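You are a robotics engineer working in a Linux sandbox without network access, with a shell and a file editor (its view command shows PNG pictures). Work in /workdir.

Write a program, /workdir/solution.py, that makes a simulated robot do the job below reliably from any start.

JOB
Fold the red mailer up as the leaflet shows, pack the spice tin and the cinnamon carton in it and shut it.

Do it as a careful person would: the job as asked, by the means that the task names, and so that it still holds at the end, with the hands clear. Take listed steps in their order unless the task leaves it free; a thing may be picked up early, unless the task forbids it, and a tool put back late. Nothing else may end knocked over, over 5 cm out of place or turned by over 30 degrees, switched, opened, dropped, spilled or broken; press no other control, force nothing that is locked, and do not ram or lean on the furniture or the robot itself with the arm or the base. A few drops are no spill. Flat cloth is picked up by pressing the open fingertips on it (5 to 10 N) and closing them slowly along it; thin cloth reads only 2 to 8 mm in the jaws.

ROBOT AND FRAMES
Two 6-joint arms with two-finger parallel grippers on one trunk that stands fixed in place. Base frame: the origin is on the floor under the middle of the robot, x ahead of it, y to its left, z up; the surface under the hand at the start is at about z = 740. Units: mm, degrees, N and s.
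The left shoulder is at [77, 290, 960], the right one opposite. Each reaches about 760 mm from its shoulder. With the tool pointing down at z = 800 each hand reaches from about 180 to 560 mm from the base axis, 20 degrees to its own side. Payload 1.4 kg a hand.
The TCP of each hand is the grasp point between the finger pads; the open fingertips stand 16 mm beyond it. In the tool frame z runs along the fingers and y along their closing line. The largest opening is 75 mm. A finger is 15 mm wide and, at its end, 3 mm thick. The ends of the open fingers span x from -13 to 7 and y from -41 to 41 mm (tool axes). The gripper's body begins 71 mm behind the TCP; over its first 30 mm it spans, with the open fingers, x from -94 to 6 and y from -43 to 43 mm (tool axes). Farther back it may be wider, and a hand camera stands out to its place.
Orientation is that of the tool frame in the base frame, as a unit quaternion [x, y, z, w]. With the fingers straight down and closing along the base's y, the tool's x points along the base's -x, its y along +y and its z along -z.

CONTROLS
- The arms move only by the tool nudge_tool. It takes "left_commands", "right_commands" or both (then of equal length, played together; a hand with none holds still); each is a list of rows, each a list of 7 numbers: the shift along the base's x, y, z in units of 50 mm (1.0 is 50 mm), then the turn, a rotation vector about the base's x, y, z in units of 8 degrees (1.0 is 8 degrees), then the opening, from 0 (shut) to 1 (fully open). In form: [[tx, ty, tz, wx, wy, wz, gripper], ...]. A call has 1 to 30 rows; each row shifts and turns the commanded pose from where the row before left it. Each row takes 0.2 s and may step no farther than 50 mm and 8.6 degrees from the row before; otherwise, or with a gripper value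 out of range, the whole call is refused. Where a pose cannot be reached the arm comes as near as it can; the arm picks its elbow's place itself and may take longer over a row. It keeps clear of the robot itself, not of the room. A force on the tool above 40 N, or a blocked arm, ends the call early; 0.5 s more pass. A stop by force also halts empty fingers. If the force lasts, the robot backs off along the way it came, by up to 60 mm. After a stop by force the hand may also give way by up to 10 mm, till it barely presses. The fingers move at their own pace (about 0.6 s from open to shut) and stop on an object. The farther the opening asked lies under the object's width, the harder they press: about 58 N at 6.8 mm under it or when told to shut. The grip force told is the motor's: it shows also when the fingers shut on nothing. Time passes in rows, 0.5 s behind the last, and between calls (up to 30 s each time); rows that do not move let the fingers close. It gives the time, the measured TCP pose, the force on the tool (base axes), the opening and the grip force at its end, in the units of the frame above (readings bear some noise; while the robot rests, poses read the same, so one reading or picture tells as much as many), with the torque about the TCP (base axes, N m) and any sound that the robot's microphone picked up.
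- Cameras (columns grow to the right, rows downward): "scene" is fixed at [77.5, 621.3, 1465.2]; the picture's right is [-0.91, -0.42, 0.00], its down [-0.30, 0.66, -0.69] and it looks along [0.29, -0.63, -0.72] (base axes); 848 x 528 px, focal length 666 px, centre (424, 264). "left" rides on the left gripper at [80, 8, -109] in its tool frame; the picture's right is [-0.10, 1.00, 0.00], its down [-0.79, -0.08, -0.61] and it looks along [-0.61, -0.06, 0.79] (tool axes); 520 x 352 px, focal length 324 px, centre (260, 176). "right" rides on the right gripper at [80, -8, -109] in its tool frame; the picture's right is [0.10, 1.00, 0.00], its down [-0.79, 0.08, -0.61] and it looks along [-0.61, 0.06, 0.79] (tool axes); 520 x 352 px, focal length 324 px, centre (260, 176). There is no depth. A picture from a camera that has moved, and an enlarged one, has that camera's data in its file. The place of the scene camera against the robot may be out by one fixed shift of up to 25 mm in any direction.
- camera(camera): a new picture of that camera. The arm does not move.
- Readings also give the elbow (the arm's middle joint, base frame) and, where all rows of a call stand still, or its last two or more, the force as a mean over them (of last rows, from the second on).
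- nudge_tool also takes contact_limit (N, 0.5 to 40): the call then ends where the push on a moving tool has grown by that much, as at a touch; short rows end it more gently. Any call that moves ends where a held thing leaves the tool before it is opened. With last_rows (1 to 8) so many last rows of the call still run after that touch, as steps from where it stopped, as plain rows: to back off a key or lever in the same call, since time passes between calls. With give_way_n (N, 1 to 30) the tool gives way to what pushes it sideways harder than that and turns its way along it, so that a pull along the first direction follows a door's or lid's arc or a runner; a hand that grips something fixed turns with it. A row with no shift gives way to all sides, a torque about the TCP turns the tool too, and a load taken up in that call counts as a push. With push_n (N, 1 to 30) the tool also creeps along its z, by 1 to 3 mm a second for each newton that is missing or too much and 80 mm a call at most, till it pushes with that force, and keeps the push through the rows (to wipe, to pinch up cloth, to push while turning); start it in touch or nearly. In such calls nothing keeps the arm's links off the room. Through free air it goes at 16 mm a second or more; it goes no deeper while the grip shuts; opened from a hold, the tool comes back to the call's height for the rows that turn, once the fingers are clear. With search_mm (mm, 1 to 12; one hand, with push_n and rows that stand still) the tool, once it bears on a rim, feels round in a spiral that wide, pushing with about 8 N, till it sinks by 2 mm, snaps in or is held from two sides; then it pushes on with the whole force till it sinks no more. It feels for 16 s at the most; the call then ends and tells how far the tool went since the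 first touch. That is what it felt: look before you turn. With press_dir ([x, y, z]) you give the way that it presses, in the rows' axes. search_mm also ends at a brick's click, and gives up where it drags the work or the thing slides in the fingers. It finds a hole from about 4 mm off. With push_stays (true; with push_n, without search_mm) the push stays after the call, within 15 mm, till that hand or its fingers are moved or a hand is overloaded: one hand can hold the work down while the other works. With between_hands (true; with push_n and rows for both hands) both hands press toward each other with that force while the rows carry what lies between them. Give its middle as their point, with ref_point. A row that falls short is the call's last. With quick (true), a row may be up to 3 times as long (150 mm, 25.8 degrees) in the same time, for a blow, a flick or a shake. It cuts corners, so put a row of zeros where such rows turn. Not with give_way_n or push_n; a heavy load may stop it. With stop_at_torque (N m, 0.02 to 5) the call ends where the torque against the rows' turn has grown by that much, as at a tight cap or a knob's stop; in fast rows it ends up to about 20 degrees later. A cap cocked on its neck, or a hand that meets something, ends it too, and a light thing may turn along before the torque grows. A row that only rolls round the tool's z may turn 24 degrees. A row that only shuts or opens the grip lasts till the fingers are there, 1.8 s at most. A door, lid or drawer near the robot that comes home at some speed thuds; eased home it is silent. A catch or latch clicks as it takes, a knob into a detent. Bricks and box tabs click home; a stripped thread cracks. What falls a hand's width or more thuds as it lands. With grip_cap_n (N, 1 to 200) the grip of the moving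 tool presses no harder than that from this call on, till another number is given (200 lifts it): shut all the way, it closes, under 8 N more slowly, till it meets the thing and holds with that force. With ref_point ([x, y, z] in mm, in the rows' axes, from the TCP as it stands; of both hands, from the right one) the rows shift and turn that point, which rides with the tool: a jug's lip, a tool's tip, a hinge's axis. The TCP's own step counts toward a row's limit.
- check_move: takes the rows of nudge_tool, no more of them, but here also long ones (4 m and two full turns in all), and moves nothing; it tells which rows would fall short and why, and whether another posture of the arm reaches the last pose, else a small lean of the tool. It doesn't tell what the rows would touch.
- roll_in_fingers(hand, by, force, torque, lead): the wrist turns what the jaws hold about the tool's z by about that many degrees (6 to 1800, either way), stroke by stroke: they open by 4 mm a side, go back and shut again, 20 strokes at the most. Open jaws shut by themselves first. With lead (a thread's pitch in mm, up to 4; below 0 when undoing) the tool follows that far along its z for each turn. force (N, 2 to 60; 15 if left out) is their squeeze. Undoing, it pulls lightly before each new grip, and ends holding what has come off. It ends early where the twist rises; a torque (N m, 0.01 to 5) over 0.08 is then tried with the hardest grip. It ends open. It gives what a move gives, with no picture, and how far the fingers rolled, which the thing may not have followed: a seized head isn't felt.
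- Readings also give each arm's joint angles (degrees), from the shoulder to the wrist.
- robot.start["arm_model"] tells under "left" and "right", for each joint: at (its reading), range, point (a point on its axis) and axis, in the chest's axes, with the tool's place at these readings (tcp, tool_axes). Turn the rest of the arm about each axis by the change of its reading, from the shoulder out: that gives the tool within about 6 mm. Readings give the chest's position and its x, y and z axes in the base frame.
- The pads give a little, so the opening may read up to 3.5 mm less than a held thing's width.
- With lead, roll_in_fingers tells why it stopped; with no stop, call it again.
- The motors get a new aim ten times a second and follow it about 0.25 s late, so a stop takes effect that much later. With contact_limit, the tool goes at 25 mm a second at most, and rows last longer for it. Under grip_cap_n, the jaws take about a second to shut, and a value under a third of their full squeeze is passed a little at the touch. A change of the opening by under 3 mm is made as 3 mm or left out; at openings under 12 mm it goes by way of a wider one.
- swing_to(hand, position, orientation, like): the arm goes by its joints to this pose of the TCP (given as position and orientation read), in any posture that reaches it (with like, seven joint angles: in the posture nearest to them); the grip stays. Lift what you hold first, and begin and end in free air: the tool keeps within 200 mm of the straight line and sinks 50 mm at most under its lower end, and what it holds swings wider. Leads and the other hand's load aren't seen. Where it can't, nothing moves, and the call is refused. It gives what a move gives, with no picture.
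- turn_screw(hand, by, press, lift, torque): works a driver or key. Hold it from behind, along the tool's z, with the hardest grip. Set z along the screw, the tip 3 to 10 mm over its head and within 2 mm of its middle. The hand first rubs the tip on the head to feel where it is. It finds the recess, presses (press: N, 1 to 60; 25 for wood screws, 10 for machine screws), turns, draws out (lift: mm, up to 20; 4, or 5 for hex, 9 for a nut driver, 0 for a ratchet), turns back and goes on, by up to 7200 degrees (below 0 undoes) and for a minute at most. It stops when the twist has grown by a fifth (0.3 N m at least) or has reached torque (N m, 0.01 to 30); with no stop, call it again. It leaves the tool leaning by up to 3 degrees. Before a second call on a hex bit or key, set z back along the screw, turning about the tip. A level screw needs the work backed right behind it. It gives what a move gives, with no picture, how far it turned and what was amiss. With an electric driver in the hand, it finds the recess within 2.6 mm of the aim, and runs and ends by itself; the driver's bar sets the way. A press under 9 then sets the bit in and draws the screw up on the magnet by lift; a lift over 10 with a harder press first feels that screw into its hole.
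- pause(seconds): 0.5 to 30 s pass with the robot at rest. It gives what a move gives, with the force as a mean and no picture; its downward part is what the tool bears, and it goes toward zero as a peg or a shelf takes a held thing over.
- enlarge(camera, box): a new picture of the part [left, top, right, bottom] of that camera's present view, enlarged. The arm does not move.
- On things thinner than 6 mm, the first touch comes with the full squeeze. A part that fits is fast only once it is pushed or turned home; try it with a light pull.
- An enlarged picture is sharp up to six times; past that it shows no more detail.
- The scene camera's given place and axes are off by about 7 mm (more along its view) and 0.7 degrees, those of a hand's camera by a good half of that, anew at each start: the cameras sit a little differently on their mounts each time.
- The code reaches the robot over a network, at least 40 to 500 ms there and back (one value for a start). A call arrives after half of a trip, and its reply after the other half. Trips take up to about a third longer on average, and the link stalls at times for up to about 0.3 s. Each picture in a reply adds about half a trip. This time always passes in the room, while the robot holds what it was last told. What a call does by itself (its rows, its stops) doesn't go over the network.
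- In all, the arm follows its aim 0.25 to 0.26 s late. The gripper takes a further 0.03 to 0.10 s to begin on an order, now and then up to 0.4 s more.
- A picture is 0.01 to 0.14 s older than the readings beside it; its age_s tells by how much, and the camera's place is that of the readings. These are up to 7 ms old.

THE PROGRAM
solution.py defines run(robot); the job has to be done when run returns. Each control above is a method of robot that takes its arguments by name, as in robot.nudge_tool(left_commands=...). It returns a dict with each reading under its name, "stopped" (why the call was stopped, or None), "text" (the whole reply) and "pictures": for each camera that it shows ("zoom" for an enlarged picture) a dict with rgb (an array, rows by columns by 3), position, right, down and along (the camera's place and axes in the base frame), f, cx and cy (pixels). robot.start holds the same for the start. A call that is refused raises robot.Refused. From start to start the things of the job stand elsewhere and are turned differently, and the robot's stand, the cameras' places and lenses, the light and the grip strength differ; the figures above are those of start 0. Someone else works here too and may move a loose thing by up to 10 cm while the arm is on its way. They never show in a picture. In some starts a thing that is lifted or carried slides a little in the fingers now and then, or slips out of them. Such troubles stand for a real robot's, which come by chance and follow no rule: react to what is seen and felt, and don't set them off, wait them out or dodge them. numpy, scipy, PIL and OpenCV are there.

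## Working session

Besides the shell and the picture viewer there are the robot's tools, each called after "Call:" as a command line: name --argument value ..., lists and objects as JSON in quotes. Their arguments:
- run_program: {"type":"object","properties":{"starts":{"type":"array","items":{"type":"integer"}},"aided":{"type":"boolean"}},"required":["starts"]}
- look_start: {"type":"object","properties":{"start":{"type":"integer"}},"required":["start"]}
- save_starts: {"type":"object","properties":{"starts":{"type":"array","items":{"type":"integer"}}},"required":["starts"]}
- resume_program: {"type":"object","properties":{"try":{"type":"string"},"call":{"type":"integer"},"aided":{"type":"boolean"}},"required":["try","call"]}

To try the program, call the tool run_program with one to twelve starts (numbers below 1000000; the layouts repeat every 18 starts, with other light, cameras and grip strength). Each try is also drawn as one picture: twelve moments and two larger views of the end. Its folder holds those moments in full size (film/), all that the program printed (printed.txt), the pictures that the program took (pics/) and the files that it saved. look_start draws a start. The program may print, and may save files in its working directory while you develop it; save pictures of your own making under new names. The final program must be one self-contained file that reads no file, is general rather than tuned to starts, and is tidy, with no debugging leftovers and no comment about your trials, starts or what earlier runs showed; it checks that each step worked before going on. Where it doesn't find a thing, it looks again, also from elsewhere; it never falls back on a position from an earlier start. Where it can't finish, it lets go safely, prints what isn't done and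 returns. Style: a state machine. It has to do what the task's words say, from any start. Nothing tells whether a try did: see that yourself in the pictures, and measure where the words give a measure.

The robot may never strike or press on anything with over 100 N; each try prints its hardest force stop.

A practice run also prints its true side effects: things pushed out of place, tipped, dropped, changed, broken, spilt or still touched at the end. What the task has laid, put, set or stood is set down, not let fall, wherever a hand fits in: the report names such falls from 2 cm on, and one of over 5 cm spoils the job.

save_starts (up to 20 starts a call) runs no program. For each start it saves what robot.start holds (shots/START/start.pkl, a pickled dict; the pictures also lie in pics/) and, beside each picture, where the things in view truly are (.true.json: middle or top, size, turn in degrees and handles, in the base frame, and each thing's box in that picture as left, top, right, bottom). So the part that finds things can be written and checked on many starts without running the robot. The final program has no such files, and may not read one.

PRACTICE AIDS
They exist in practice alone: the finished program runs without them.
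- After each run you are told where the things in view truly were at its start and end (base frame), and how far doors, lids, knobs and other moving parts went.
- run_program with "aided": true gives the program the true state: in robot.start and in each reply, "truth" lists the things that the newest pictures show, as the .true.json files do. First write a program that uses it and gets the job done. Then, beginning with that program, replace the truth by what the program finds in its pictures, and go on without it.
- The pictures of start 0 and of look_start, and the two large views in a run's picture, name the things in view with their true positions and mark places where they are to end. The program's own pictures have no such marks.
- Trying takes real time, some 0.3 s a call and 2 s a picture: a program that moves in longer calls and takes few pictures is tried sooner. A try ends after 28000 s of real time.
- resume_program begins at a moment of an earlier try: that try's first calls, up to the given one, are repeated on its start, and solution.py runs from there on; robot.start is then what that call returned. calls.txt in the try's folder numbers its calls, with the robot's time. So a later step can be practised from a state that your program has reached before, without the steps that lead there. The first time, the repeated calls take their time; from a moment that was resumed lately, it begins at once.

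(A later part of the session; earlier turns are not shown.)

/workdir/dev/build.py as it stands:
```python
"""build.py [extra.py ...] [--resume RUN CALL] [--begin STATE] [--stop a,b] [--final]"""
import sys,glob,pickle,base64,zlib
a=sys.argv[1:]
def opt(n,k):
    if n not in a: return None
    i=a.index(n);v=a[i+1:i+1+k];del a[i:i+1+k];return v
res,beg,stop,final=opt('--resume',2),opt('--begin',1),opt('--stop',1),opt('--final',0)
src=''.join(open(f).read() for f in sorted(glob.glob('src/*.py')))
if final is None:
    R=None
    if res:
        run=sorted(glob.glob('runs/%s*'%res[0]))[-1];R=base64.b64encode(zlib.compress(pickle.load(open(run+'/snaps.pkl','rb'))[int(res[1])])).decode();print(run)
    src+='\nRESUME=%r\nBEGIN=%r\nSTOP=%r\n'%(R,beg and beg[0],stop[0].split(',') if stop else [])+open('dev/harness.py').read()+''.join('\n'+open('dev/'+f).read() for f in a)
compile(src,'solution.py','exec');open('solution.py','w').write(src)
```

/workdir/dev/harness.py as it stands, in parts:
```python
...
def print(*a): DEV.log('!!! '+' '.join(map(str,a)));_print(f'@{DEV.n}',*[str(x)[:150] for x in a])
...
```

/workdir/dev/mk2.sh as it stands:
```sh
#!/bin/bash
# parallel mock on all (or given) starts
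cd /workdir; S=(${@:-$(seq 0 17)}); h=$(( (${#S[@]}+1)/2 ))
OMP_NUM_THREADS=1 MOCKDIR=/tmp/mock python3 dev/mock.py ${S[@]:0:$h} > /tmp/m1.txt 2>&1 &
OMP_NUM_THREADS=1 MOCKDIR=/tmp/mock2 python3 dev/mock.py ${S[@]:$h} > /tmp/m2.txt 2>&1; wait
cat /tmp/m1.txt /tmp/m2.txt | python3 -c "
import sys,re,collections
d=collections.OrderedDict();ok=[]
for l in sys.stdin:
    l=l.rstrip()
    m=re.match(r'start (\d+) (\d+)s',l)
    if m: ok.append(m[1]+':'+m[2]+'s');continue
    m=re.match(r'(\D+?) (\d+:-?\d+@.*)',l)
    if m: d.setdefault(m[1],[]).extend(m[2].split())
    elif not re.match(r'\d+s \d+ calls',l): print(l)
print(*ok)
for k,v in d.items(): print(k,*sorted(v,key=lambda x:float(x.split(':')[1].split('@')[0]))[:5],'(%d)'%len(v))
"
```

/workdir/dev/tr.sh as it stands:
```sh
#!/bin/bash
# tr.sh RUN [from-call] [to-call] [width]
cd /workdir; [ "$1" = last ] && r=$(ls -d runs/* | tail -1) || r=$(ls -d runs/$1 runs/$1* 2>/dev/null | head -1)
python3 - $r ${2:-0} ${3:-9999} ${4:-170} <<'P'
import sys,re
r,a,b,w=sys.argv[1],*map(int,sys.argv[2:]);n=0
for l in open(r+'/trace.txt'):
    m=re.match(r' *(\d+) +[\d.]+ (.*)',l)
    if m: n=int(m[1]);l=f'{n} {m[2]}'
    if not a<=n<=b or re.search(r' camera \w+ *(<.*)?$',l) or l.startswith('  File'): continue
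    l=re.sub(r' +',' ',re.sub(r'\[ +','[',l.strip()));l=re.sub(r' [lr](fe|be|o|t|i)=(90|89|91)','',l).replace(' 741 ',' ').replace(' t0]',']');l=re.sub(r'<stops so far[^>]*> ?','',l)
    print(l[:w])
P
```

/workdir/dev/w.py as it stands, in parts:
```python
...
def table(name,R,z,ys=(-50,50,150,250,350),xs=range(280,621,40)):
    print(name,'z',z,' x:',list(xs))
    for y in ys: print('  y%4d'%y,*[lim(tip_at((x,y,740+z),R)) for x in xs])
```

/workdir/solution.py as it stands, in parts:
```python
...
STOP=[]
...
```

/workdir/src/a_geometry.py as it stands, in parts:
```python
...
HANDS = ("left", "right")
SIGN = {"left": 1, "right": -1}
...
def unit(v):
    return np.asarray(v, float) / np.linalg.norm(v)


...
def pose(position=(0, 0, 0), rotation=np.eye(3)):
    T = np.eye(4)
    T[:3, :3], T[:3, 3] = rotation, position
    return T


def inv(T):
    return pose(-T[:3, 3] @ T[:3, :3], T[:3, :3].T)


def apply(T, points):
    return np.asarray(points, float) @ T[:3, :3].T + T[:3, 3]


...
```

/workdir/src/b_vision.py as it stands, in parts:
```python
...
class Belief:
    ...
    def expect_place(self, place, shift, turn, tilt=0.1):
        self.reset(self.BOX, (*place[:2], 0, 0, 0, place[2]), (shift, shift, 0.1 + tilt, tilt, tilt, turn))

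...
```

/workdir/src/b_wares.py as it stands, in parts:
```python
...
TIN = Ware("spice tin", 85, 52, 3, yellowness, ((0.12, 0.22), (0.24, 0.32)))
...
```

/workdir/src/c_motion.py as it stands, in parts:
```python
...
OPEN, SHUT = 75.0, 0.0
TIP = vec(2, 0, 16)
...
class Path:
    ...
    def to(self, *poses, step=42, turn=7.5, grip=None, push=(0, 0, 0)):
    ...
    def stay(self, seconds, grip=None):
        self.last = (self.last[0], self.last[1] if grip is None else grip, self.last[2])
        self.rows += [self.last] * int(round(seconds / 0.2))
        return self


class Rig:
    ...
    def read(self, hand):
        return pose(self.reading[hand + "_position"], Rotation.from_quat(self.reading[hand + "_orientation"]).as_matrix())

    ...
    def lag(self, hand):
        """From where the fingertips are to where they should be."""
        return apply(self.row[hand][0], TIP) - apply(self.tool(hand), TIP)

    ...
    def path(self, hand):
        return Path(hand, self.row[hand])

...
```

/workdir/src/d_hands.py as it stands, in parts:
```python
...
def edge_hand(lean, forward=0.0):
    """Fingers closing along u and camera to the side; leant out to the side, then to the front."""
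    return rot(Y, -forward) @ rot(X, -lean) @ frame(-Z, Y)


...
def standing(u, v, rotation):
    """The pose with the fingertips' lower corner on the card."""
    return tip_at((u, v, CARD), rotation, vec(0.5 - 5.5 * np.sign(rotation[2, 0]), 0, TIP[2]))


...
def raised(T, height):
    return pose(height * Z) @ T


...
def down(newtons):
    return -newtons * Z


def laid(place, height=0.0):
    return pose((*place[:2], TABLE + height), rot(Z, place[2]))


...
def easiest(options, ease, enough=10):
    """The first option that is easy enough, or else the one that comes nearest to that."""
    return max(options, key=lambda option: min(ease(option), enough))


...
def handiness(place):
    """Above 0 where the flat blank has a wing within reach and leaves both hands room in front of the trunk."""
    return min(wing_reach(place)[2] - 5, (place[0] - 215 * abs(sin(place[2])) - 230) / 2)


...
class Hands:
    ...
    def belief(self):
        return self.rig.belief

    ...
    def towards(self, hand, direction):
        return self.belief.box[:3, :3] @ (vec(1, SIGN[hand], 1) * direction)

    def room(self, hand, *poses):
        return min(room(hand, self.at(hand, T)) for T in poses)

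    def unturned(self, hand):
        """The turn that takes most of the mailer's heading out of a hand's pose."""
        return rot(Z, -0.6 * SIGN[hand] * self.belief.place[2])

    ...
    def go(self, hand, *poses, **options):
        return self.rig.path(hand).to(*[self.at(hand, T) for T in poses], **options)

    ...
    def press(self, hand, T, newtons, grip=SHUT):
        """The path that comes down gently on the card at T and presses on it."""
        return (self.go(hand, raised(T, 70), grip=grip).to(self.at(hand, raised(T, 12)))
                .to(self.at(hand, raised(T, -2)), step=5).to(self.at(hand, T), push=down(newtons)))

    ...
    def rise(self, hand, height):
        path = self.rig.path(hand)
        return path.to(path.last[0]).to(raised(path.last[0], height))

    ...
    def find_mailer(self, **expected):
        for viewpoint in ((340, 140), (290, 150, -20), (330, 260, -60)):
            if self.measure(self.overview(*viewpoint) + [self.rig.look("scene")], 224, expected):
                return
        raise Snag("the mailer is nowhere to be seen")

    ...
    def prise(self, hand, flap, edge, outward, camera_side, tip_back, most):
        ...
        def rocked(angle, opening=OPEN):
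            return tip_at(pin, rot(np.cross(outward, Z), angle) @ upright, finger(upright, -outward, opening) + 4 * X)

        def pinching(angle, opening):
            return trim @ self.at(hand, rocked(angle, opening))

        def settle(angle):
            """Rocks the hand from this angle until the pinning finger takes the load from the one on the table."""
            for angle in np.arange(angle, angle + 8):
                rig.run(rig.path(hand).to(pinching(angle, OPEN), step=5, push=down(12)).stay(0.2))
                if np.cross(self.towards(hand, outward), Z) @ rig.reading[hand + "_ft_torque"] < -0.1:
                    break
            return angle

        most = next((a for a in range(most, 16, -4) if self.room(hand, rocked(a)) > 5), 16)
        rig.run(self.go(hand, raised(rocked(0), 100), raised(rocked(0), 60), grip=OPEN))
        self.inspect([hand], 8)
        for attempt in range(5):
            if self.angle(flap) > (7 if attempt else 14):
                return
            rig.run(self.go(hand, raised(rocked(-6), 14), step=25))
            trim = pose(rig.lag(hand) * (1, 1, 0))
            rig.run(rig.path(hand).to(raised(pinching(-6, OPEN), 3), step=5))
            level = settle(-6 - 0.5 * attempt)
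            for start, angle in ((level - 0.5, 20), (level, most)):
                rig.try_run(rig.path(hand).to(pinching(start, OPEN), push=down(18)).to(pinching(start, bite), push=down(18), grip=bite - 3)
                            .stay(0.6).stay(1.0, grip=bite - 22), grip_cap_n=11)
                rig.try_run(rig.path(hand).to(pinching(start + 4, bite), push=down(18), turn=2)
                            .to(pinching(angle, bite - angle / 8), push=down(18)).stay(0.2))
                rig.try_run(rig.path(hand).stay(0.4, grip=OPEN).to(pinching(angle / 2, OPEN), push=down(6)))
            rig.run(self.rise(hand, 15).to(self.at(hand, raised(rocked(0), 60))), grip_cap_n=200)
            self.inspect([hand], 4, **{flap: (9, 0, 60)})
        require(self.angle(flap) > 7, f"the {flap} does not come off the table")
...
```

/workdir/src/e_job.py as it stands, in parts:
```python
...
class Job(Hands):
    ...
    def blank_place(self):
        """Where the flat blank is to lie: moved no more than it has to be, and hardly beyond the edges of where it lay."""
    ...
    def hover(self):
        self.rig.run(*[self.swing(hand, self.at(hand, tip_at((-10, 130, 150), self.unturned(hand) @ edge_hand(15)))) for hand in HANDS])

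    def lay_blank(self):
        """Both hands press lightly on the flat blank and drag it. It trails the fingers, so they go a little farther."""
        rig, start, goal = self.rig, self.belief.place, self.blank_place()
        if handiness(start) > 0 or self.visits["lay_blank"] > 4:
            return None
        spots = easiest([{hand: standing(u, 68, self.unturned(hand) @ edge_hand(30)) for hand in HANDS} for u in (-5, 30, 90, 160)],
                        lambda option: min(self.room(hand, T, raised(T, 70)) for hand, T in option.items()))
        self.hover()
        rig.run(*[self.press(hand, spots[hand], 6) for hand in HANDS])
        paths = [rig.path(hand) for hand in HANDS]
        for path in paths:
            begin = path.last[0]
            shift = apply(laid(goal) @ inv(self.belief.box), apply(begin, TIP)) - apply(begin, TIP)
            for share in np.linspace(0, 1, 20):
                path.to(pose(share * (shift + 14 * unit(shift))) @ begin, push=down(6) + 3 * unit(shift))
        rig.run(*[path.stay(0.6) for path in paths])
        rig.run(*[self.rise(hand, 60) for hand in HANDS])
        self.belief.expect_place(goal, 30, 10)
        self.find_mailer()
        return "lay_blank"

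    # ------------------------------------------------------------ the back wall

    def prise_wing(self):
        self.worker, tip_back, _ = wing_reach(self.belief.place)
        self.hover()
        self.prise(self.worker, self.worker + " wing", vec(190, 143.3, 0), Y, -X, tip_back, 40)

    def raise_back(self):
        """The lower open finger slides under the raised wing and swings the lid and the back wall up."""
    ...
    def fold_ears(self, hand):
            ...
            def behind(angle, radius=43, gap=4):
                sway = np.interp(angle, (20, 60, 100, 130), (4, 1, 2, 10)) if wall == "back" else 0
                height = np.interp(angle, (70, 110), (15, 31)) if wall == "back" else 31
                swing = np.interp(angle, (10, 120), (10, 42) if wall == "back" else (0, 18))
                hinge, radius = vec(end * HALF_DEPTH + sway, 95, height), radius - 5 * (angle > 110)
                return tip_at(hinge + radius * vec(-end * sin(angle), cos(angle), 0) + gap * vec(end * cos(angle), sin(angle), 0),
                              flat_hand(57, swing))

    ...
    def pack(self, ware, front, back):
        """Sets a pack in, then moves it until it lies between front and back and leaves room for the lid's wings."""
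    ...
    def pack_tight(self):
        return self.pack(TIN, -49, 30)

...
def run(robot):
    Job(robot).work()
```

```bash
cd /workdir; dev/tr.sh 073_start4 0 400 150 | grep -E '^---' | tr '\n' ' '; echo; dev/tr.sh 073_start4 190 400 170 | grep -vE "^fit|close_look|fold_wing|fold_tuck|pause|look_at_lid" | head -110
```

```text
--- survey @0 --- clear_way @7 --- lay_blank @31 --- lay_blank @39 --- prise_wing @39 --- raise_back @58 --- stand_back @67 --- centre @75 --- crease_back @83 --- lean_back @91 --- raise_front @99 --- right_ears @155 --- left_ears @164 --- left_wall @176 --- right_wall @194 --- pack_tin @214 --- pack_tin @228 --- pack_tin @233 --- pack_tin @238 --- pack_carton @241 --- pack_carton @255 --- pack_tight @258 --- fold_tuck @261 --- right_wing @279 --- left_wing @294 --- lower_lid @309 --- tuck_in @320 --- press_lid @345 --- press_lid @352 --- press_lid @359 --- press_lid @366 --- end 
190 roll_wall l:[-23 98 28] lag[1 1 0] F[-3 8 13] w15 <heard:click, click> [387 7 1] LIW=99 LWT=81
191 roll_wall l:[-23 99 27] lag[1 0 1] F[-3 9 12] w19 [387 7 1]
192 roll_wall l:[-22 97 111] lag[0 -1 -1] F[2 -1 -2] w36 [387 7 742 1] BW=88 LIW=98
193 wall_stands l:[-51 125 151] lag[1 0 -1] F[-2 2 -3] w75 [387 7 742 1]
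--- right_wall @194
195 hold_front l:[-60 60 26] lag[-1 -2 0] F[0 0 3] w2 [386 8 742 1 t1]
196 hold_front l:[-61 62 24] lag[0 -4 2] F[-2 0 21] w2 [386 8 742 1 t1]
197 release_front r:[-59 -54 106] lag[-1 -2 0] F[3 1 -2] w40 [387 8 742 1 t1]
198 lift_flap l:[-61 66 32] lag[0 -3 1] F[1 -2 0] w2 r:[-24 -245 10] lag[2 1 2] F[-1 0 3] w0 [385 9 758 0 t9]
199 lift_flap r:[-24 -205 10] lag[2 2 2] F[0 -1 2] w0 [385 9 758 0 t9]
200 lift_flap l:[-62 63 25] lag[1 -5 1] F[-1 4 22] w2 [386 11 742 1] RIW=7 ROW=13 RWT=8
201 lift_flap r:[-25 -111 84] lag[3 -3 -1] F[-1 -2 0] w58 [386 11 742 1 t1] RBE=90 RIW=6 ROW=90 RWT=6
202 roll_wall r:[-25 -83 72] lag[3 0 3] F[2 -3 2] w58 [386 10 742 1 t1] RIW=13 RWT=33
203 roll_wall r:[-25 -80 48] lag[3 5 7] F[0 -2 0] w58 [386 10 742 1] RIW=11 RWT=86
204 roll_wall r:[-23 -77 37] lag[1 -1 2] F[-2 -2 2] w46 [386 10 742 1] RIW=25 RWT=98
205 roll_wall r:[-22 -83 28] lag[0 -2 0] F[-2 -3 2] w28 [387 10 742 1] RFE=90 RIW=55
206 roll_wall r:[-22 -92 29] lag[0 -2 -4] F[2 5 5] w11 [387 10 742 1 t1] RIW=107 RWT=70
207 roll_wall r:[-23 -93 27] lag[1 -3 -1] F[-1 -2 16] w9 [387 10 1] RWT=74
208 roll_wall r:[-23 -92 26] lag[1 -5 0] F[-3 -6 13] w10 <heard:click, click> [387 10 1] RIW=101 RWT=80
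209 roll_wall r:[-24 -94 26] lag[2 -5 2] F[-4 -8 13] w14 [387 10 1] RIW=99 RWT=82
210 roll_wall r:[-23 -95 26] lag[1 -4 3] F[0 -6 12] w19 [387 10 742 1]
211 roll_wall r:[-21 -98 108] lag[-1 2 2] F[1 -1 -1] w36 [387 10 744 1 t2] FW=89 RIW=96
212 wall_stands r:[-50 -125 146] lag[0 0 4] F[2 2 -1] w75 [387 10 744 1 t2] BW=89
214 release_front l:[-59 59 108] lag[-1 -1 -2] F[0 0 -2] w40 [385 9 1]
--- pack_tin @214
sight spice left [589.2 320.8 175.7] mis 1.5 err [7.2 0.8]
217 put_in r:[1 -214 158] lag[-1 -1 2] F[-1 0 0] w75 [385 9 1]
219 put_in r:[-3 -277 158] lag[3 2 2] F[5 1 0] w75 [385 9 1]
220 take l:[203 314 14] lag[0 -1 -3] F[-5 0 1] w75 [385 9 1]
221 take l:[206 313 14] lag[-3 -1 -3] F[-1 0 2] w51 [385 9 1] tin[582 324 750 176 0]
222 take l:[198 313 25] lag[4 0 8] F[-1 1 -3] w51 [385 9 1] tin[574 323 761 176 2]
223 put_in l:[-23 252 32] lag[3 -2 3] F[4 1 -2] w51 [385 9 1] tin[357 262 767 91 2]
224 put_in l:[-3 6 101] lag[1 -2 2] F[-4 5 -2] w51 [385 9 1] tin[385 18 835 91 9]in[0 9 95]
225 put_in l:[-1 7 31] lag[3 -3 1] F[0 1 1] w51 [385 9 1] tin[386 20 765 91 10]in[1 11 25]
226 set_down l:[-4 9 23] lag[5 -5 -3] F[-3 2 8] w51 [385 9 1] tin[385 22 757 91 9]in[0 13 17]
227 set_down l:[-10 30 82] lag[0 0 1] F[1 -2 -1] w56 [383 9 1] tin[383 22 753 91 0]in[0 13 13]
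228 put_in l:[-3 215 160] lag[3 0 0] F[-2 0 -3] w56 [383 9 1]
--- pack_tin @228
sight spice left [388.6 14.7 91.6] mis 1.9 err [5.6 -7.3]
232 slide l:[10 10 14] lag[-3 1 -2] F[0 1 -1] w0 [383 9 1] tin[363 21 753 91 0]in[-20 12 13]
233 slide l:[-1 217 160] lag[1 -2 0] F[1 -1 -2] w0 [383 9 1] tin[361 21 753 92 0]in[-22 12 13]
--- pack_tin @233
sight spice left [367.3 14.5 93.1] mis 3.2 err [6.3 -6.5]
237 slide l:[8 12 13] lag[-1 -1 -1] F[-1 1 1] w0 [383 9 1]
238 slide l:[-2 216 159] lag[2 -1 1] F[3 -1 -1] w0 [383 9 1] tin[359 21 753 92 0]in[-24 12 13]
--- pack_tin @238
sight spice left [364.9 14.3 93.2] mis 3.8 err [5.9 -6.7]
--- pack_carton @241
sight cinna right [560.3 -382.5 145.1] mis 1.3 err [-0.7 -11.5]
244 put_in l:[-3 216 160] lag[3 -1 0] F[0 0 0] w75 [383 9 1]
246 put_in l:[-2 275 160] lag[2 0 0] F[4 -2 1] w75 [383 9 1]
247 take r:[166 -389 11] lag[0 -1 0] F[-6 0 1] w75 [383 9 1]
248 take r:[169 -390 9] lag[-3 0 2] F[-1 1 0] w43 [383 9 1] carton[562 -369 750 146 0]
249 take r:[164 -389 24] lag[2 -1 9] F[-1 1 -3] w43 [383 9 1] carton[556 -369 765 146 1]
250 put_in r:[-22 -251 33] lag[2 1 2] F[3 -1 -2] w43 [383 9 1] carton[366 -244 773 -89 3]
251 put_in r:[-4 -5 102] lag[2 1 1] F[-5 -6 -1] w43 [383 9 1] carton[379 1 842 -89 9]in[-4 -8 102]
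252 put_in r:[34 -7 39] lag[4 3 3] F[-4 -6 1] w43 [384 9 1] carton[418 0 779 -89 22]in[34 -10 39]
253 set_down r:[31 -11 24] lag[7 7 10] F[1 0 2] w43 [384 9 1] carton[415 -4 764 -89 21]in[31 -14 24]
254 set_down r:[12 -23 95] lag[0 2 3] F[3 4 -1] w48 [384 9 1] carton[418 -4 753 -89 0]in[34 -14 13] tin[356 23 753 90 0]in[-28 14 13]
255 put_in r:[0 -217 156] lag[0 2 4] F[0 0 -2] w48 [384 9 1]
--- pack_carton @255
sight cinna right [425.9 -4.1 -89.1] mis 1.5 err [7.9 -0.1]
--- pack_tight @258
sight spice left [362.6 14.9 90.9] mis 4.5 err [6.6 -8.1]
--- right_wing @279
281 hold_front l:[-58 57 30] lag[-1 1 -4] F[-1 0 3] w2 [388 5 0] carton[422 -9 753 -89 0]in[34 -14 13] lid=-1 tin[361 19 753 89 0]in[-27 14 13]
282 hold_front l:[-58 58 28] lag[-1 0 -2] F[0 0 23] w2 [388 5 742 0]
291 release_front l:[-63 59 106] lag[2 0 0] F[-1 1 -1] w40 [389 4 0] TF=50
--- left_wing @294
296 hold_front r:[-57 -55 28] lag[-2 -3 -2] F[1 1 2] w2 [392 4 743 1 t1] carton[425 -10 753 -89 1]in[33 -15 13] tin[363 18 754 89 1]in[-29 15 14]
297 hold_front r:[-57 -58 24] lag[-2 0 2] F[0 0 18] w2 [391 4 1] lid=-3
306 release_front r:[-64 -56 105] lag[2 0 1] F[3 1 -2] w40 [391 6 2] lid=-1 TF=50
--- lower_lid @309
310 lower_lid l:[37 76 216] lag[-1 -2 0] F[-4 2 0] w74 [391 6 2]
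311 lower_lid l:[29 12 117] lag[-3 -10 -4] F[0 3 7] w74 [398 -4 742 0] carton[430 -17 753 -89 0]in[32 -13 13] lid=3 tin[369 10 753 89 0]in[-29 14 13] TF=88
312 lower_lid l:[33 14 114] lag[-8 -12 0] F[-1 2 13] w74 [398 -4 742 0] TF=91
313 lower_lid l:[23 15 106] lag[-8 -13 -1] F[-1 2 12] w75 [398 -4 0] lid=13
314 lower_lid l:[10 13 92] lag[-2 -12 3] F[-4 4 12] w75 [402 -5 742 -1] BW=91 carton[434 -19 753 -90 0]in[32 -13 13] lid=28 tin[373 10 753 88 0]in[-29 14 13] TF=87
315 lower_lid l:[5 13 80] lag[-2 -11 4] F[-1 2 7] w75 [403 -6 -2] lid=40
316 lower_lid l:[8 8 84] lag[-8 -6 -12] F[-2 3 12] w74 [404 -7 -2] carton[436 -21 753 -90 0]in[32 -13 13] FW=91 lid=44 tin[375 8 753 87 0]in[-30 14 13] TF=78
317 lower_lid l:[-33 76 188] lag[1 -2 0] F[1 -1 -2] w74 [400 -4 1] carton[432 -16 753 -88 0]in[32 -13 13] FW=90 lid=21 tin[370 11 753 90 0]in[-30 16 13] TF=50
--- tuck_in @320
321 tuck_in l:[14 -10 233] lag[0 -1 -1] F[-1 0 -1] w64 r:[80 -2 40] lag[0 0 2] F[7 1 -4] w0 [400 -4 1]
322 tuck_in l:[13 -11 187] lag[1 -1 2] F[8 -5 2] w64 r:[63 -4 38] lag[0 2 4] F[5 -1 -2] w0 [397 -4 0] carton[430 -16 753 -88 0]in[33 -12 13] tin[368 11 753 89 0]in[-29 15
323 tuck_in l:[12 -10 181] lag[2 -1 0] F[-1 -1 0] w64 r:[63 -4 38] lag[0 2 4] F[3 0 -2] w0 [397 -4 0]
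324 tuck_in l:[-7 -11 160] lag[0 0 -1] F[6 -4 2] w60 r:[63 -4 38] lag[0 2 4] F[2 0 -2] w0 [397 -4 0] lid=32 TF=63
325 tuck_in l:[-20 -10 139] lag[-1 -1 -1] F[2 -1 2] w57 r:[63 -4 38] lag[0 2 4] F[4 -1 -1] w0 [397 -4 0] lid=41 TF=72
326 tuck_in l:[-21 -9 131] lag[-3 -2 -5] F[0 0 4] w53 r:[62 -3 37] lag[1 1 5] F[1 1 -1] w0 [397 -4 0] lid=43 TF=80
327 tuck_in l:[-23 -9 128] lag[-1 -2 -3] F[-5 2 2] w53 r:[63 -3 38] lag[0 1 4] F[4 0 -2] w0 [397 -4 0] lid=45
328 tuck_in l:[-24 -10 128] lag[0 -1 -2] F[0 1 4] w53 r:[63 -3 38] lag[0 1 4] F[3 -1 -2] w0 [397 -4 0]
329 tuck_in l:[-28 -9 118] lag[5 -2 3] F[2 -3 3] w48 r:[62 -2 38] lag[1 0 4] F[5 -1 -2] w0 [397 -4 0] lid=52 TF=84
330 tuck_in l:[-28 -9 118] lag[4 -2 2] F[1 -3 3] w48 r:[62 -1 37] lag[1 -1 5] F[3 0 0] w0 [397 -4 0]
331 tuck_in l:[-27 -10 118] lag[3 -2 2] F[0 -2 2] w48 r:[62 1 38] lag[1 -3 4] F[8 0 -1] w0 [396 -4 0]
332 tuck_in l:[-27 -10 119] lag[3 -1 2] F[-1 -1 2] w48 r:[60 2 38] lag[3 -4 4] F[8 1 -3] w0 [395 -5 1] carton[428 -17 753 -88 0]in[33 -13 13] tin[366 10 753 90 0]in[-29 1
333 tuck_in l:[-29 -12 115] lag[6 1 -1] F[-2 -2 4] w40 r:[59 3 38] lag[4 -5 4] F[4 -1 0] w0 [394 -6 2] lid=56 TF=101
334 tuck_in l:[-28 -12 115] lag[3 0 -1] F[-5 -1 3] w40 r:[59 3 38] lag[4 -5 4] F[8 -1 -1] w0 [394 -6 2] TF=104
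335 tuck_in l:[-31 -12 104] lag[-1 1 -3] F[-3 -4 3] w40 r:[59 3 39] lag[4 -5 3] F[11 -2 -2] w0 [394 -6 2] lid=63 TF=113
336 tuck_in l:[-32 -12 104] lag[0 1 -3] F[-3 -1 2] w40 r:[58 3 39] lag[5 -5 3] F[3 0 0] w0 [394 -6 2] tin[364 8 753 91 0]in[-29 15 13]
337 tuck_in l:[-35 -12 93] lag[-3 1 -6] F[-3 0 4] w43 r:[58 3 39] lag[5 -5 3] F[4 -1 0] w0 [394 -6 2] lid=70
338 tuck_in l:[-36 -12 92] lag[-2 1 -5] F[-3 0 4] w43 r:[58 3 39] lag[5 -5 3] F[5 1 0] w0 [394 -6 2]
339 tuck_in l:[-37 -11 88] lag[0 0 -1] F[-5 0 3] w43 r:[58 3 39] lag[5 -5 3] F[2 0 1] w0 [393 -6 2] carton[426 -17 753 -87 0]in[33 -12 13] lid=71 TF=110
340 tuck_in l:[-38 -8 88] lag[-4 0 1] F[-5 4 3] w50 r:[59 -1 38] lag[4 -1 4] F[-1 1 0] w0 [391 -5 1] carton[424 -17 753 -88 0]in[33 -13 13] lid=69 tin[362 10 753 90 0]in[
341 tuck_in l:[-40 -8 85] lag[-3 0 5] F[-3 0 2] w50 [391 -5 1] lid=79 TF=99
342 tuck_in l:[-27 -8 171] lag[1 0 4] F[1 -1 -2] w50 r:[56 -206 99] lag[4 1 3] F[-4 2 0] w0 [391 -5 1]
--- press_lid @345
346 press_lid l:[-45 -7 95] lag[1 -1 -2] F[0 1 2] w50 [391 -5 1]
347 press_lid l:[-48 -4 83] lag[2 -4 -9] F[0 2 19] w49 [391 -5 1] lid=82 TF=97
349 press_lid l:[-43 -6 153] lag[0 -2 0] F[-1 0 -1] w50 [391 -5 1]
--- press_lid @352
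353 press_lid l:[-47 -6 92] lag[2 -3 -1] F[1 0 2] w50 [391 -5 1]
```

```bash
cd /workdir; cat > dev/pr.py <<'E'
import sys,re,glob
for r in sorted(glob.glob('runs/%s*'%sys.argv[1])):
    out='';st=''
    for l in open(r+'/trace.txt'):
        if l.startswith('---'):
            st=l.split()[1]
            if st in('prise_wing','raise_front'): out+='\n  '+st[-4:]+l.split()[2]+': '
        elif st in('prise_wing','raise_front'):
            if ' settle ' in l: out+='s'
            m=re.search(r' prise .* w(\d+) .*?(?:(?:FW|LLW|RLW)=(-?\d+))?\s*$',l)
            if m and int(m[1])<72: out+=f' w{m[1]}'+(f'>{m[2]}' if m[2] else '')+' '
            if 'stopped' in l: out+=' STOP '
            m=re.search(r'fit .* (?:f|lw|rw)=(\d+)' if st=='prise_wing' else r'fit .* f=(\d+)',l)
            if m: out+=f'={m[1]} | '
    print(r[5:],out)
E
python3 dev/pr.py 073; dev/tr.sh 073_start4 99 116 170
```

```text
073_start1 
  wing@60: ssssss w68  w65>26  w65  w57>45 =18 | 
  ront@120: ssssss w67  w62>22  w59>2  w59>31 =10 | =86 | 
073_start10 
073_start13 
073_start16 
073_start2 
073_start3 
  wing@39: sssssss w69  w60>25  w57  w52>37 =10 | 
  ront@100: ssssss w65  w46>2  w62  w61>32 =9 | =86 | 
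073_start4 
  wing@39: ssssss w67  w61>26  w59  w52>29 =10 | 
  ront@99: s w52  w70  w47 s w52  w70  w48 =2 | s w71  w48  w68  w47>4 =6 | s w69  w66>26  w68  w59>38 =15 | =86 | 
073_start8 
  wing@39: sssss w66  w47>7  w60  w52>24 =7 | 
  ront@98: ssssss w66  w47>2  w61  w61>32 =8 | =86 | 
fit 0.90/129 [431.3 -0.9 0.7] b=75 l=2 lbe=-10 rbe=-14
fit 0.81/125 [431.8 0.3 0.7] b=76 lbe=-10 rbe=-14
--- raise_front @99
100 scoop_front r:[-19 -58 0] lag[4 3 5] F[-2 -1 22] w0 [426 5 1]
101 prise l:[-94 57 64] lag[2 -1 0] F[-2 1 1] w75 [426 5 1]
fit 0.95/81 [431.1 -2.7 0.7] b=76 lbe=-10 rbe=-14
103 prise l:[-94 58 14] lag[2 -2 0] F[-1 1 2] w75 [426 5 1]
104 prise l:[-95 58 2] lag[4 -4 1] F[-2 2 1] w75 [426 5 1]
105 settle l:[-95 60 0] lag[4 -5 0] F[-2 2 16] w75 T[-7 -61 2] [426 5 1]
106 prise l:[-94 61 -2] lag[6 -6 2] F[-8 2 21] w72 [426 5 1]
107 prise l:[-80 60 12] lag[-4 -6 3] F[-3 1 16] w52 [426 5 1]
108 prise l:[-94 58 12] lag[3 -4 -2] F[3 -1 6] w75 [426 5 1]
109 prise l:[-94 61 0] lag[6 -6 1] F[-6 3 20] w70 [425 5 1]
110 prise l:[-77 60 15] lag[-4 -6 5] F[-3 2 15] w47 [425 5 1]
111 prise l:[-94 58 15] lag[4 -4 -2] F[3 -2 6] w75 [425 5 1]
112 prise l:[-92 58 63] lag[0 -2 1] F[5 -3 -1] w75 [425 5 1]
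fit 0.95/82 [430.6 -1.8 0.9] b=76 lbe=-10 rbe=-14
114 prise l:[-93 58 14] lag[1 -2 0] F[0 1 1] w75 [425 5 1]
115 prise l:[-92 57 3] lag[0 -2 0] F[0 0 1] w75 [425 5 1]
116 settle l:[-94 59 -1] lag[2 -4 1] F[-2 1 16] w75 T[-7 -58 0] [425 5 1]
```

```bash
cd /workdir; python3 - <<'E'
p='src/e_job.py';s=open(p).read()
s=s.replace("np.interp(angle, (70, 110), (15, 31))","np.interp(angle, (10, 60), (17, 32))")
s=s.replace("return self.pack(TIN, -49, 30)","return self.pack(TIN, -43, 30)")
old=s[s.index("    def lay_blank(self):"):s.index("    # ------------------------------------------------------------ the back wall")]
new='''    def lay_blank(self):
        """Both hands press on small panels of the flat blank, far apart, and drag it. It trails, so they go a little farther."""
        rig, start, goal = self.rig, self.belief.place, self.blank_place()
        if handiness(start) > 0 or self.visits["lay_blank"] > 4:
            return None
        spots, paths = {}, []
        for hand in HANDS:
            points = [(190, 112), (0, 131)] if SIGN[hand] * start[2] > 0 else [(0, 131)]
            options = [standing(*point, self.unturned(hand) @ edge_hand(14, forward)) for point in points for forward in (0, 15)]
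            spots[hand] = easiest(options, lambda T: self.room(hand, T, raised(T, 70)))
        self.hover()
        rig.run(*[self.press(hand, spots[hand], 11) for hand in HANDS])
        for hand in HANDS:
            touch = raised(rig.row[hand][0], -rig.lag(hand)[2])
            shift = apply(laid(goal) @ inv(self.belief.box) @ touch, TIP) - apply(touch, TIP)
            paths.append(rig.path(hand).to(touch, push=down(7.5)))
            for share in np.linspace(0, 1, 22):
                paths[-1].to(pose(share * (shift + 14 * unit(shift))) @ touch, push=down(7.5) + 3.5 * unit(shift))
        rig.run(*[path.stay(0.6) for path in paths])
        rig.run(*[self.rise(hand, 90) for hand in HANDS])
        self.belief.expect_place(goal, 30, 10)
        self.find_mailer()
        return "lay_blank"

'''
s=s.replace(old,new)
open(p,'w').write(s)
p='src/d_hands.py';s=open(p).read()
old=s[s.index("        def settle(angle):"):s.index("        most = next(")]
new='''        def settle(first):
            """Rocks the hand from this angle until the pinning finger takes the load from the one on the table."""
            rig.run(rig.path(hand).to(raised(pinching(first, OPEN), 10), step=8).to(raised(pinching(first, OPEN), 3), step=5))
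            for angle in np.arange(first, 2.5):
                rig.run(rig.path(hand).to(pinching(angle, OPEN), step=5, push=down(12)).stay(0.2))
                if np.cross(self.towards(hand, outward), Z) @ rig.reading[hand + "_ft_torque"] < -0.1:
                    break
            return settle(first - 4) if angle == first > -12 else angle

'''
s=s.replace(old,new)
old=s[s.index("        for attempt in range(5):"):s.index("            for start, angle in ((level - 0.5, 20)")]
new='''        level = -2
        for attempt in range(5):
            if self.angle(flap) > (7 if attempt else 14):
                return
            rig.run(self.go(hand, raised(rocked(level - 3), 14), step=25))
            trim = pose(rig.lag(hand) * (1, 1, 0))
            level = settle(level - 3.5)
'''
s=s.replace(old,new)
open(p,'w').write(s)
E
python3 dev/build.py; dev/mk2.sh 16 10 2 13 4 12| grep -E "lay|again|start|prise" | head -30
```

```text
start 16 @324 The mailer is folded, packed and shut.
again {'lay_blank': 2, 'pack_carton': 3, 'pack_tight': 2}
start 10 @330 The mailer is folded, packed and shut.
again {'lay_blank': 2, 'pack_tight': 2}
start 2 @317 The mailer is folded, packed and shut.
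again {'lay_blank': 2, 'pack_tight': 2}
start 13 @319 The mailer is folded, packed and shut.
again {'lay_blank': 2, 'pack_carton': 3, 'pack_tight': 2}
start 4 @315 The mailer is folded, packed and shut.
again {'lay_blank': 2, 'pack_carton': 3, 'pack_tight': 2}
start 12 @318 The mailer is folded, packed and shut.
again {'lay_blank': 2, 'pack_carton': 3, 'pack_tight': 2}
prise_wing/prise left reach 12:7@47 13:10@47 (2)
```

```bash
cd /workdir; dev/tr.sh 073_start2 7 81 130 | head -70; python3 dev/build.py
```

```text
fit 1.00/140 [269.8 38.1 19.4]
fit 1.00/102 [274.8 37.8 20.8]
fit 1.00/228 [275.1 38.3 20.7]
--- clear_way @7
8 overview l:[149 259 243] lag[3 -5 2] F[2 -1 1] w75 r:[-81 -364 243] lag[1 0 1] F[4 0 2] w75 [276 40 21]
sight cinna left None mis inf
sight cinna right [404.7 -294.6 106.6] mis 1.6 err [-0.3 -2.6]
sight cinna scene None mis inf
12 close_look r:[0 -387 122] lag[1 -1 1] F[1 0 1] w75 [276 40 21]
sight cinna right [402.2 -292.7 106.9] mis 4.1 err [-2.8 -0.7]
14 close_look r:[0 -385 121] lag[0 0 2] F[1 0 -1] w75 [276 40 21]
sight cinna right [402.2 -292.6 106.7] mis 4.1 err [-2.8 -0.6]
16 close_look r:[-1 -386 121] lag[1 0 2] F[3 -1 1] w75 [276 40 21]
sight cinna right [402.2 -293. 106.7] mis 4.0 err [-2.8 -1. ]
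18 overview l:[114 130 245] lag[2 -2 -1] F[-2 1 -1] w75 r:[-25 -245 245] lag[1 1 -1] F[3 0 1] w75 [276 40 21]
sight cinna left None mis inf
sight cinna right [403.3 -297.2 106.8] mis 1.8 err [-1.7 -5.2]
sight cinna scene None mis inf
22 close_look r:[-3 -390 123] lag[2 0 0] F[3 0 0] w75 [276 40 21]
sight cinna right [402.4 -294.3 106.6] mis 4.0 err [-2.6 -2.3]
24 close_look r:[-2 -388 123] lag[2 1 0] F[-1 -1 0] w75 [276 40 21]
sight cinna right [402.1 -292.7 106.8] mis 4.0 err [-2.9 -0.7]
26 close_look r:[-1 -385 123] lag[1 0 0] F[0 0 0] w75 [276 40 21]
sight cinna right [402.2 -292.5 106.6] mis 4.0 err [-2.8 -0.5]
28 overview l:[54 99 244] lag[-2 2 0] F[1 -1 1] w75 r:[-53 -183 243] lag[-1 2 1] F[0 0 -2] w75 [276 40 21]
sight cinna left [403.4 -308.3 106.5] mis 2.0 err [-1.6 -16.3]
sight cinna right [400.8 -292.6 107.3] mis 2.2 err [-4.2 -0.6]
sight cinna scene None mis inf
32 close_look r:[3 -297 100] lag[1 1 1] F[0 1 2] w75 [276 40 21]
sight cinna right [403.8 -298.6 107.2] mis 1.4 err [-1.2 -6.6]
34 close_look r:[2 -391 123] lag[-2 -1 0] F[4 -1 1] w75 [276 40 21]
sight cinna right [402.1 -294.4 106.5] mis 4.2 err [-2.9 -2.4]
36 close_look r:[0 -387 122] lag[0 0 1] F[2 -2 -1] w75 [276 40 21]
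sight cinna right [402. -292.7 106.7] mis 4.0 err [-3. -0.7]
38 close_look r:[0 -385 122] lag[0 -1 1] F[2 -1 0] w75 [276 40 21]
sight cinna right [401.9 -292.9 106.8] mis 4.1 err [-3.1 -0.9]
40 overview l:[155 256 243] lag[-3 -1 1] F[-3 1 -2] w75 r:[-80 -361 244] lag[0 -2 0] F[-2 2 -3] w75 [276 40 21]
sight cinna left None mis inf
sight cinna right [404.2 -295. 106.7] mis 1.4 err [-0.8 -3. ]
sight cinna scene None mis inf
44 close_look r:[1 -389 122] lag[1 0 1] F[2 -1 2] w75 [276 40 21]
sight cinna right [402. -293.1 106.8] mis 4.0 err [-3. -1.1]
46 close_look r:[-1 -387 121] lag[0 1 2] F[3 -1 1] w75 [276 40 21]
sight cinna right [402.3 -292.6 106.7] mis 4.0 err [-2.7 -0.6]
48 close_look r:[-1 -387 121] lag[1 1 2] F[1 -1 -1] w75 [276 40 21]
sight cinna right [402.2 -292.7 106.8] mis 4.0 err [-2.8 -0.7]
50 overview l:[119 127 242] lag[-3 0 2] F[3 -1 2] w75 r:[-23 -245 243] lag[-1 1 1] F[6 -1 3] w75 [276 40 21]
sight cinna left None mis inf
sight cinna right [403.5 -297.4 106.6] mis 1.8 err [-1.5 -5.4]
sight cinna scene None mis inf
54 close_look r:[0 -388 122] lag[-1 -2 1] F[6 0 0] w75 [276 40 21]
sight cinna right [402.3 -294.8 106.6] mis 4.2 err [-2.7 -2.8]
56 close_look r:[0 -386 122] lag[-1 -1 1] F[3 -1 -1] w75 [276 40 21]
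sight cinna right [402.2 -293.1 106.9] mis 4.1 err [-2.8 -1.1]
58 close_look r:[0 -385 122] lag[0 -1 1] F[2 -2 -1] w75 [276 40 21]
sight cinna right [402.3 -292.9 106.6] mis 4.1 err [-2.7 -0.9]
60 overview l:[53 101 244] lag[-1 -1 0] F[1 0 1] w75 r:[-54 -182 243] lag[0 1 1] F[-3 -1 -3] w75 [276 40 21]
sight cinna left [404. -308.9 107.2] mis 1.9 err [-1. -16.9]
sight cinna right [400.7 -292.4 107.3] mis 2.1 err [-4.3 -0.4]
sight cinna scene None mis inf
64 close_look r:[1 -293 101] lag[1 -3 0] F[-2 0 1] w75 [276 40 21]
sight cinna right [403.9 -298.5 -72.9] mis 1.4 err [-1.1 -6.5]
66 take r:[0 -360 12] lag[1 -1 -1] F[1 1 2] w75 [276 40 21]
67 take r:[0 -360 11] lag[1 -1 0] F[0 1 2] w43 [276 40 21]
68 take r:[1 -359 31] lag[1 -1 2] F[0 1 -2] w43 [276 40 21] carton[404 -293 769 107 1]
69 clear_way r:[-26 -414 26] lag[2 -3 1] F[1 1 -2] w43 [276 40 21] carton[398 -352 764 137 1]
70 set_down r:[-29 -412 11] lag[5 -5 0] F[0 0 5] w43 [276 40 21] carton[395 -352 750 137 1]
71 set_down r:[-30 -400 79] lag[-1 -2 0] F[-1 -1 -3] w63 [276 40 21]
72 close_look r:[-61 -346 100] lag[-1 1 1] F[4 -2 0] w75 [276 40 21]
sight cinna right [394.8 -355.7 137.6] mis 1.3 err [-1.2 -3.7]
```

```bash
cd /workdir; ls; wc -l src/*.py solution.py; ls dev
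```

```text
dev
pics
runs
shots
solution.py
src
start0
   177 src/a_geometry.py
   294 src/b_vision.py
    66 src/b_wares.py
   177 src/c_motion.py
   450 src/d_hands.py
   663 src/e_job.py
  1933 solution.py
  3760 total
a1.py
a10.py
a11.py
a2.py
a3.py
a4.py
a5.py
a6.py
a7.py
a8.py
a9.py
build.py
cl.py
e1.py
e2.py
e3.py
e4.py
e5.py
e6.py
geo0.py
hand.py
harness.py
ld.py
lib0.py
mk.py
mk2.sh
mock.py
model.py
mont.py
pnp.pkl
pnp.py
pr.py
r1.py
rect.py
t1.py
tr.sh
w.py
x1.py
x10.py
x11.py
x12.py
x2.py
x3.py
x4.py
x5.py
x6.py
x7.py
x8.py
x9.py
```

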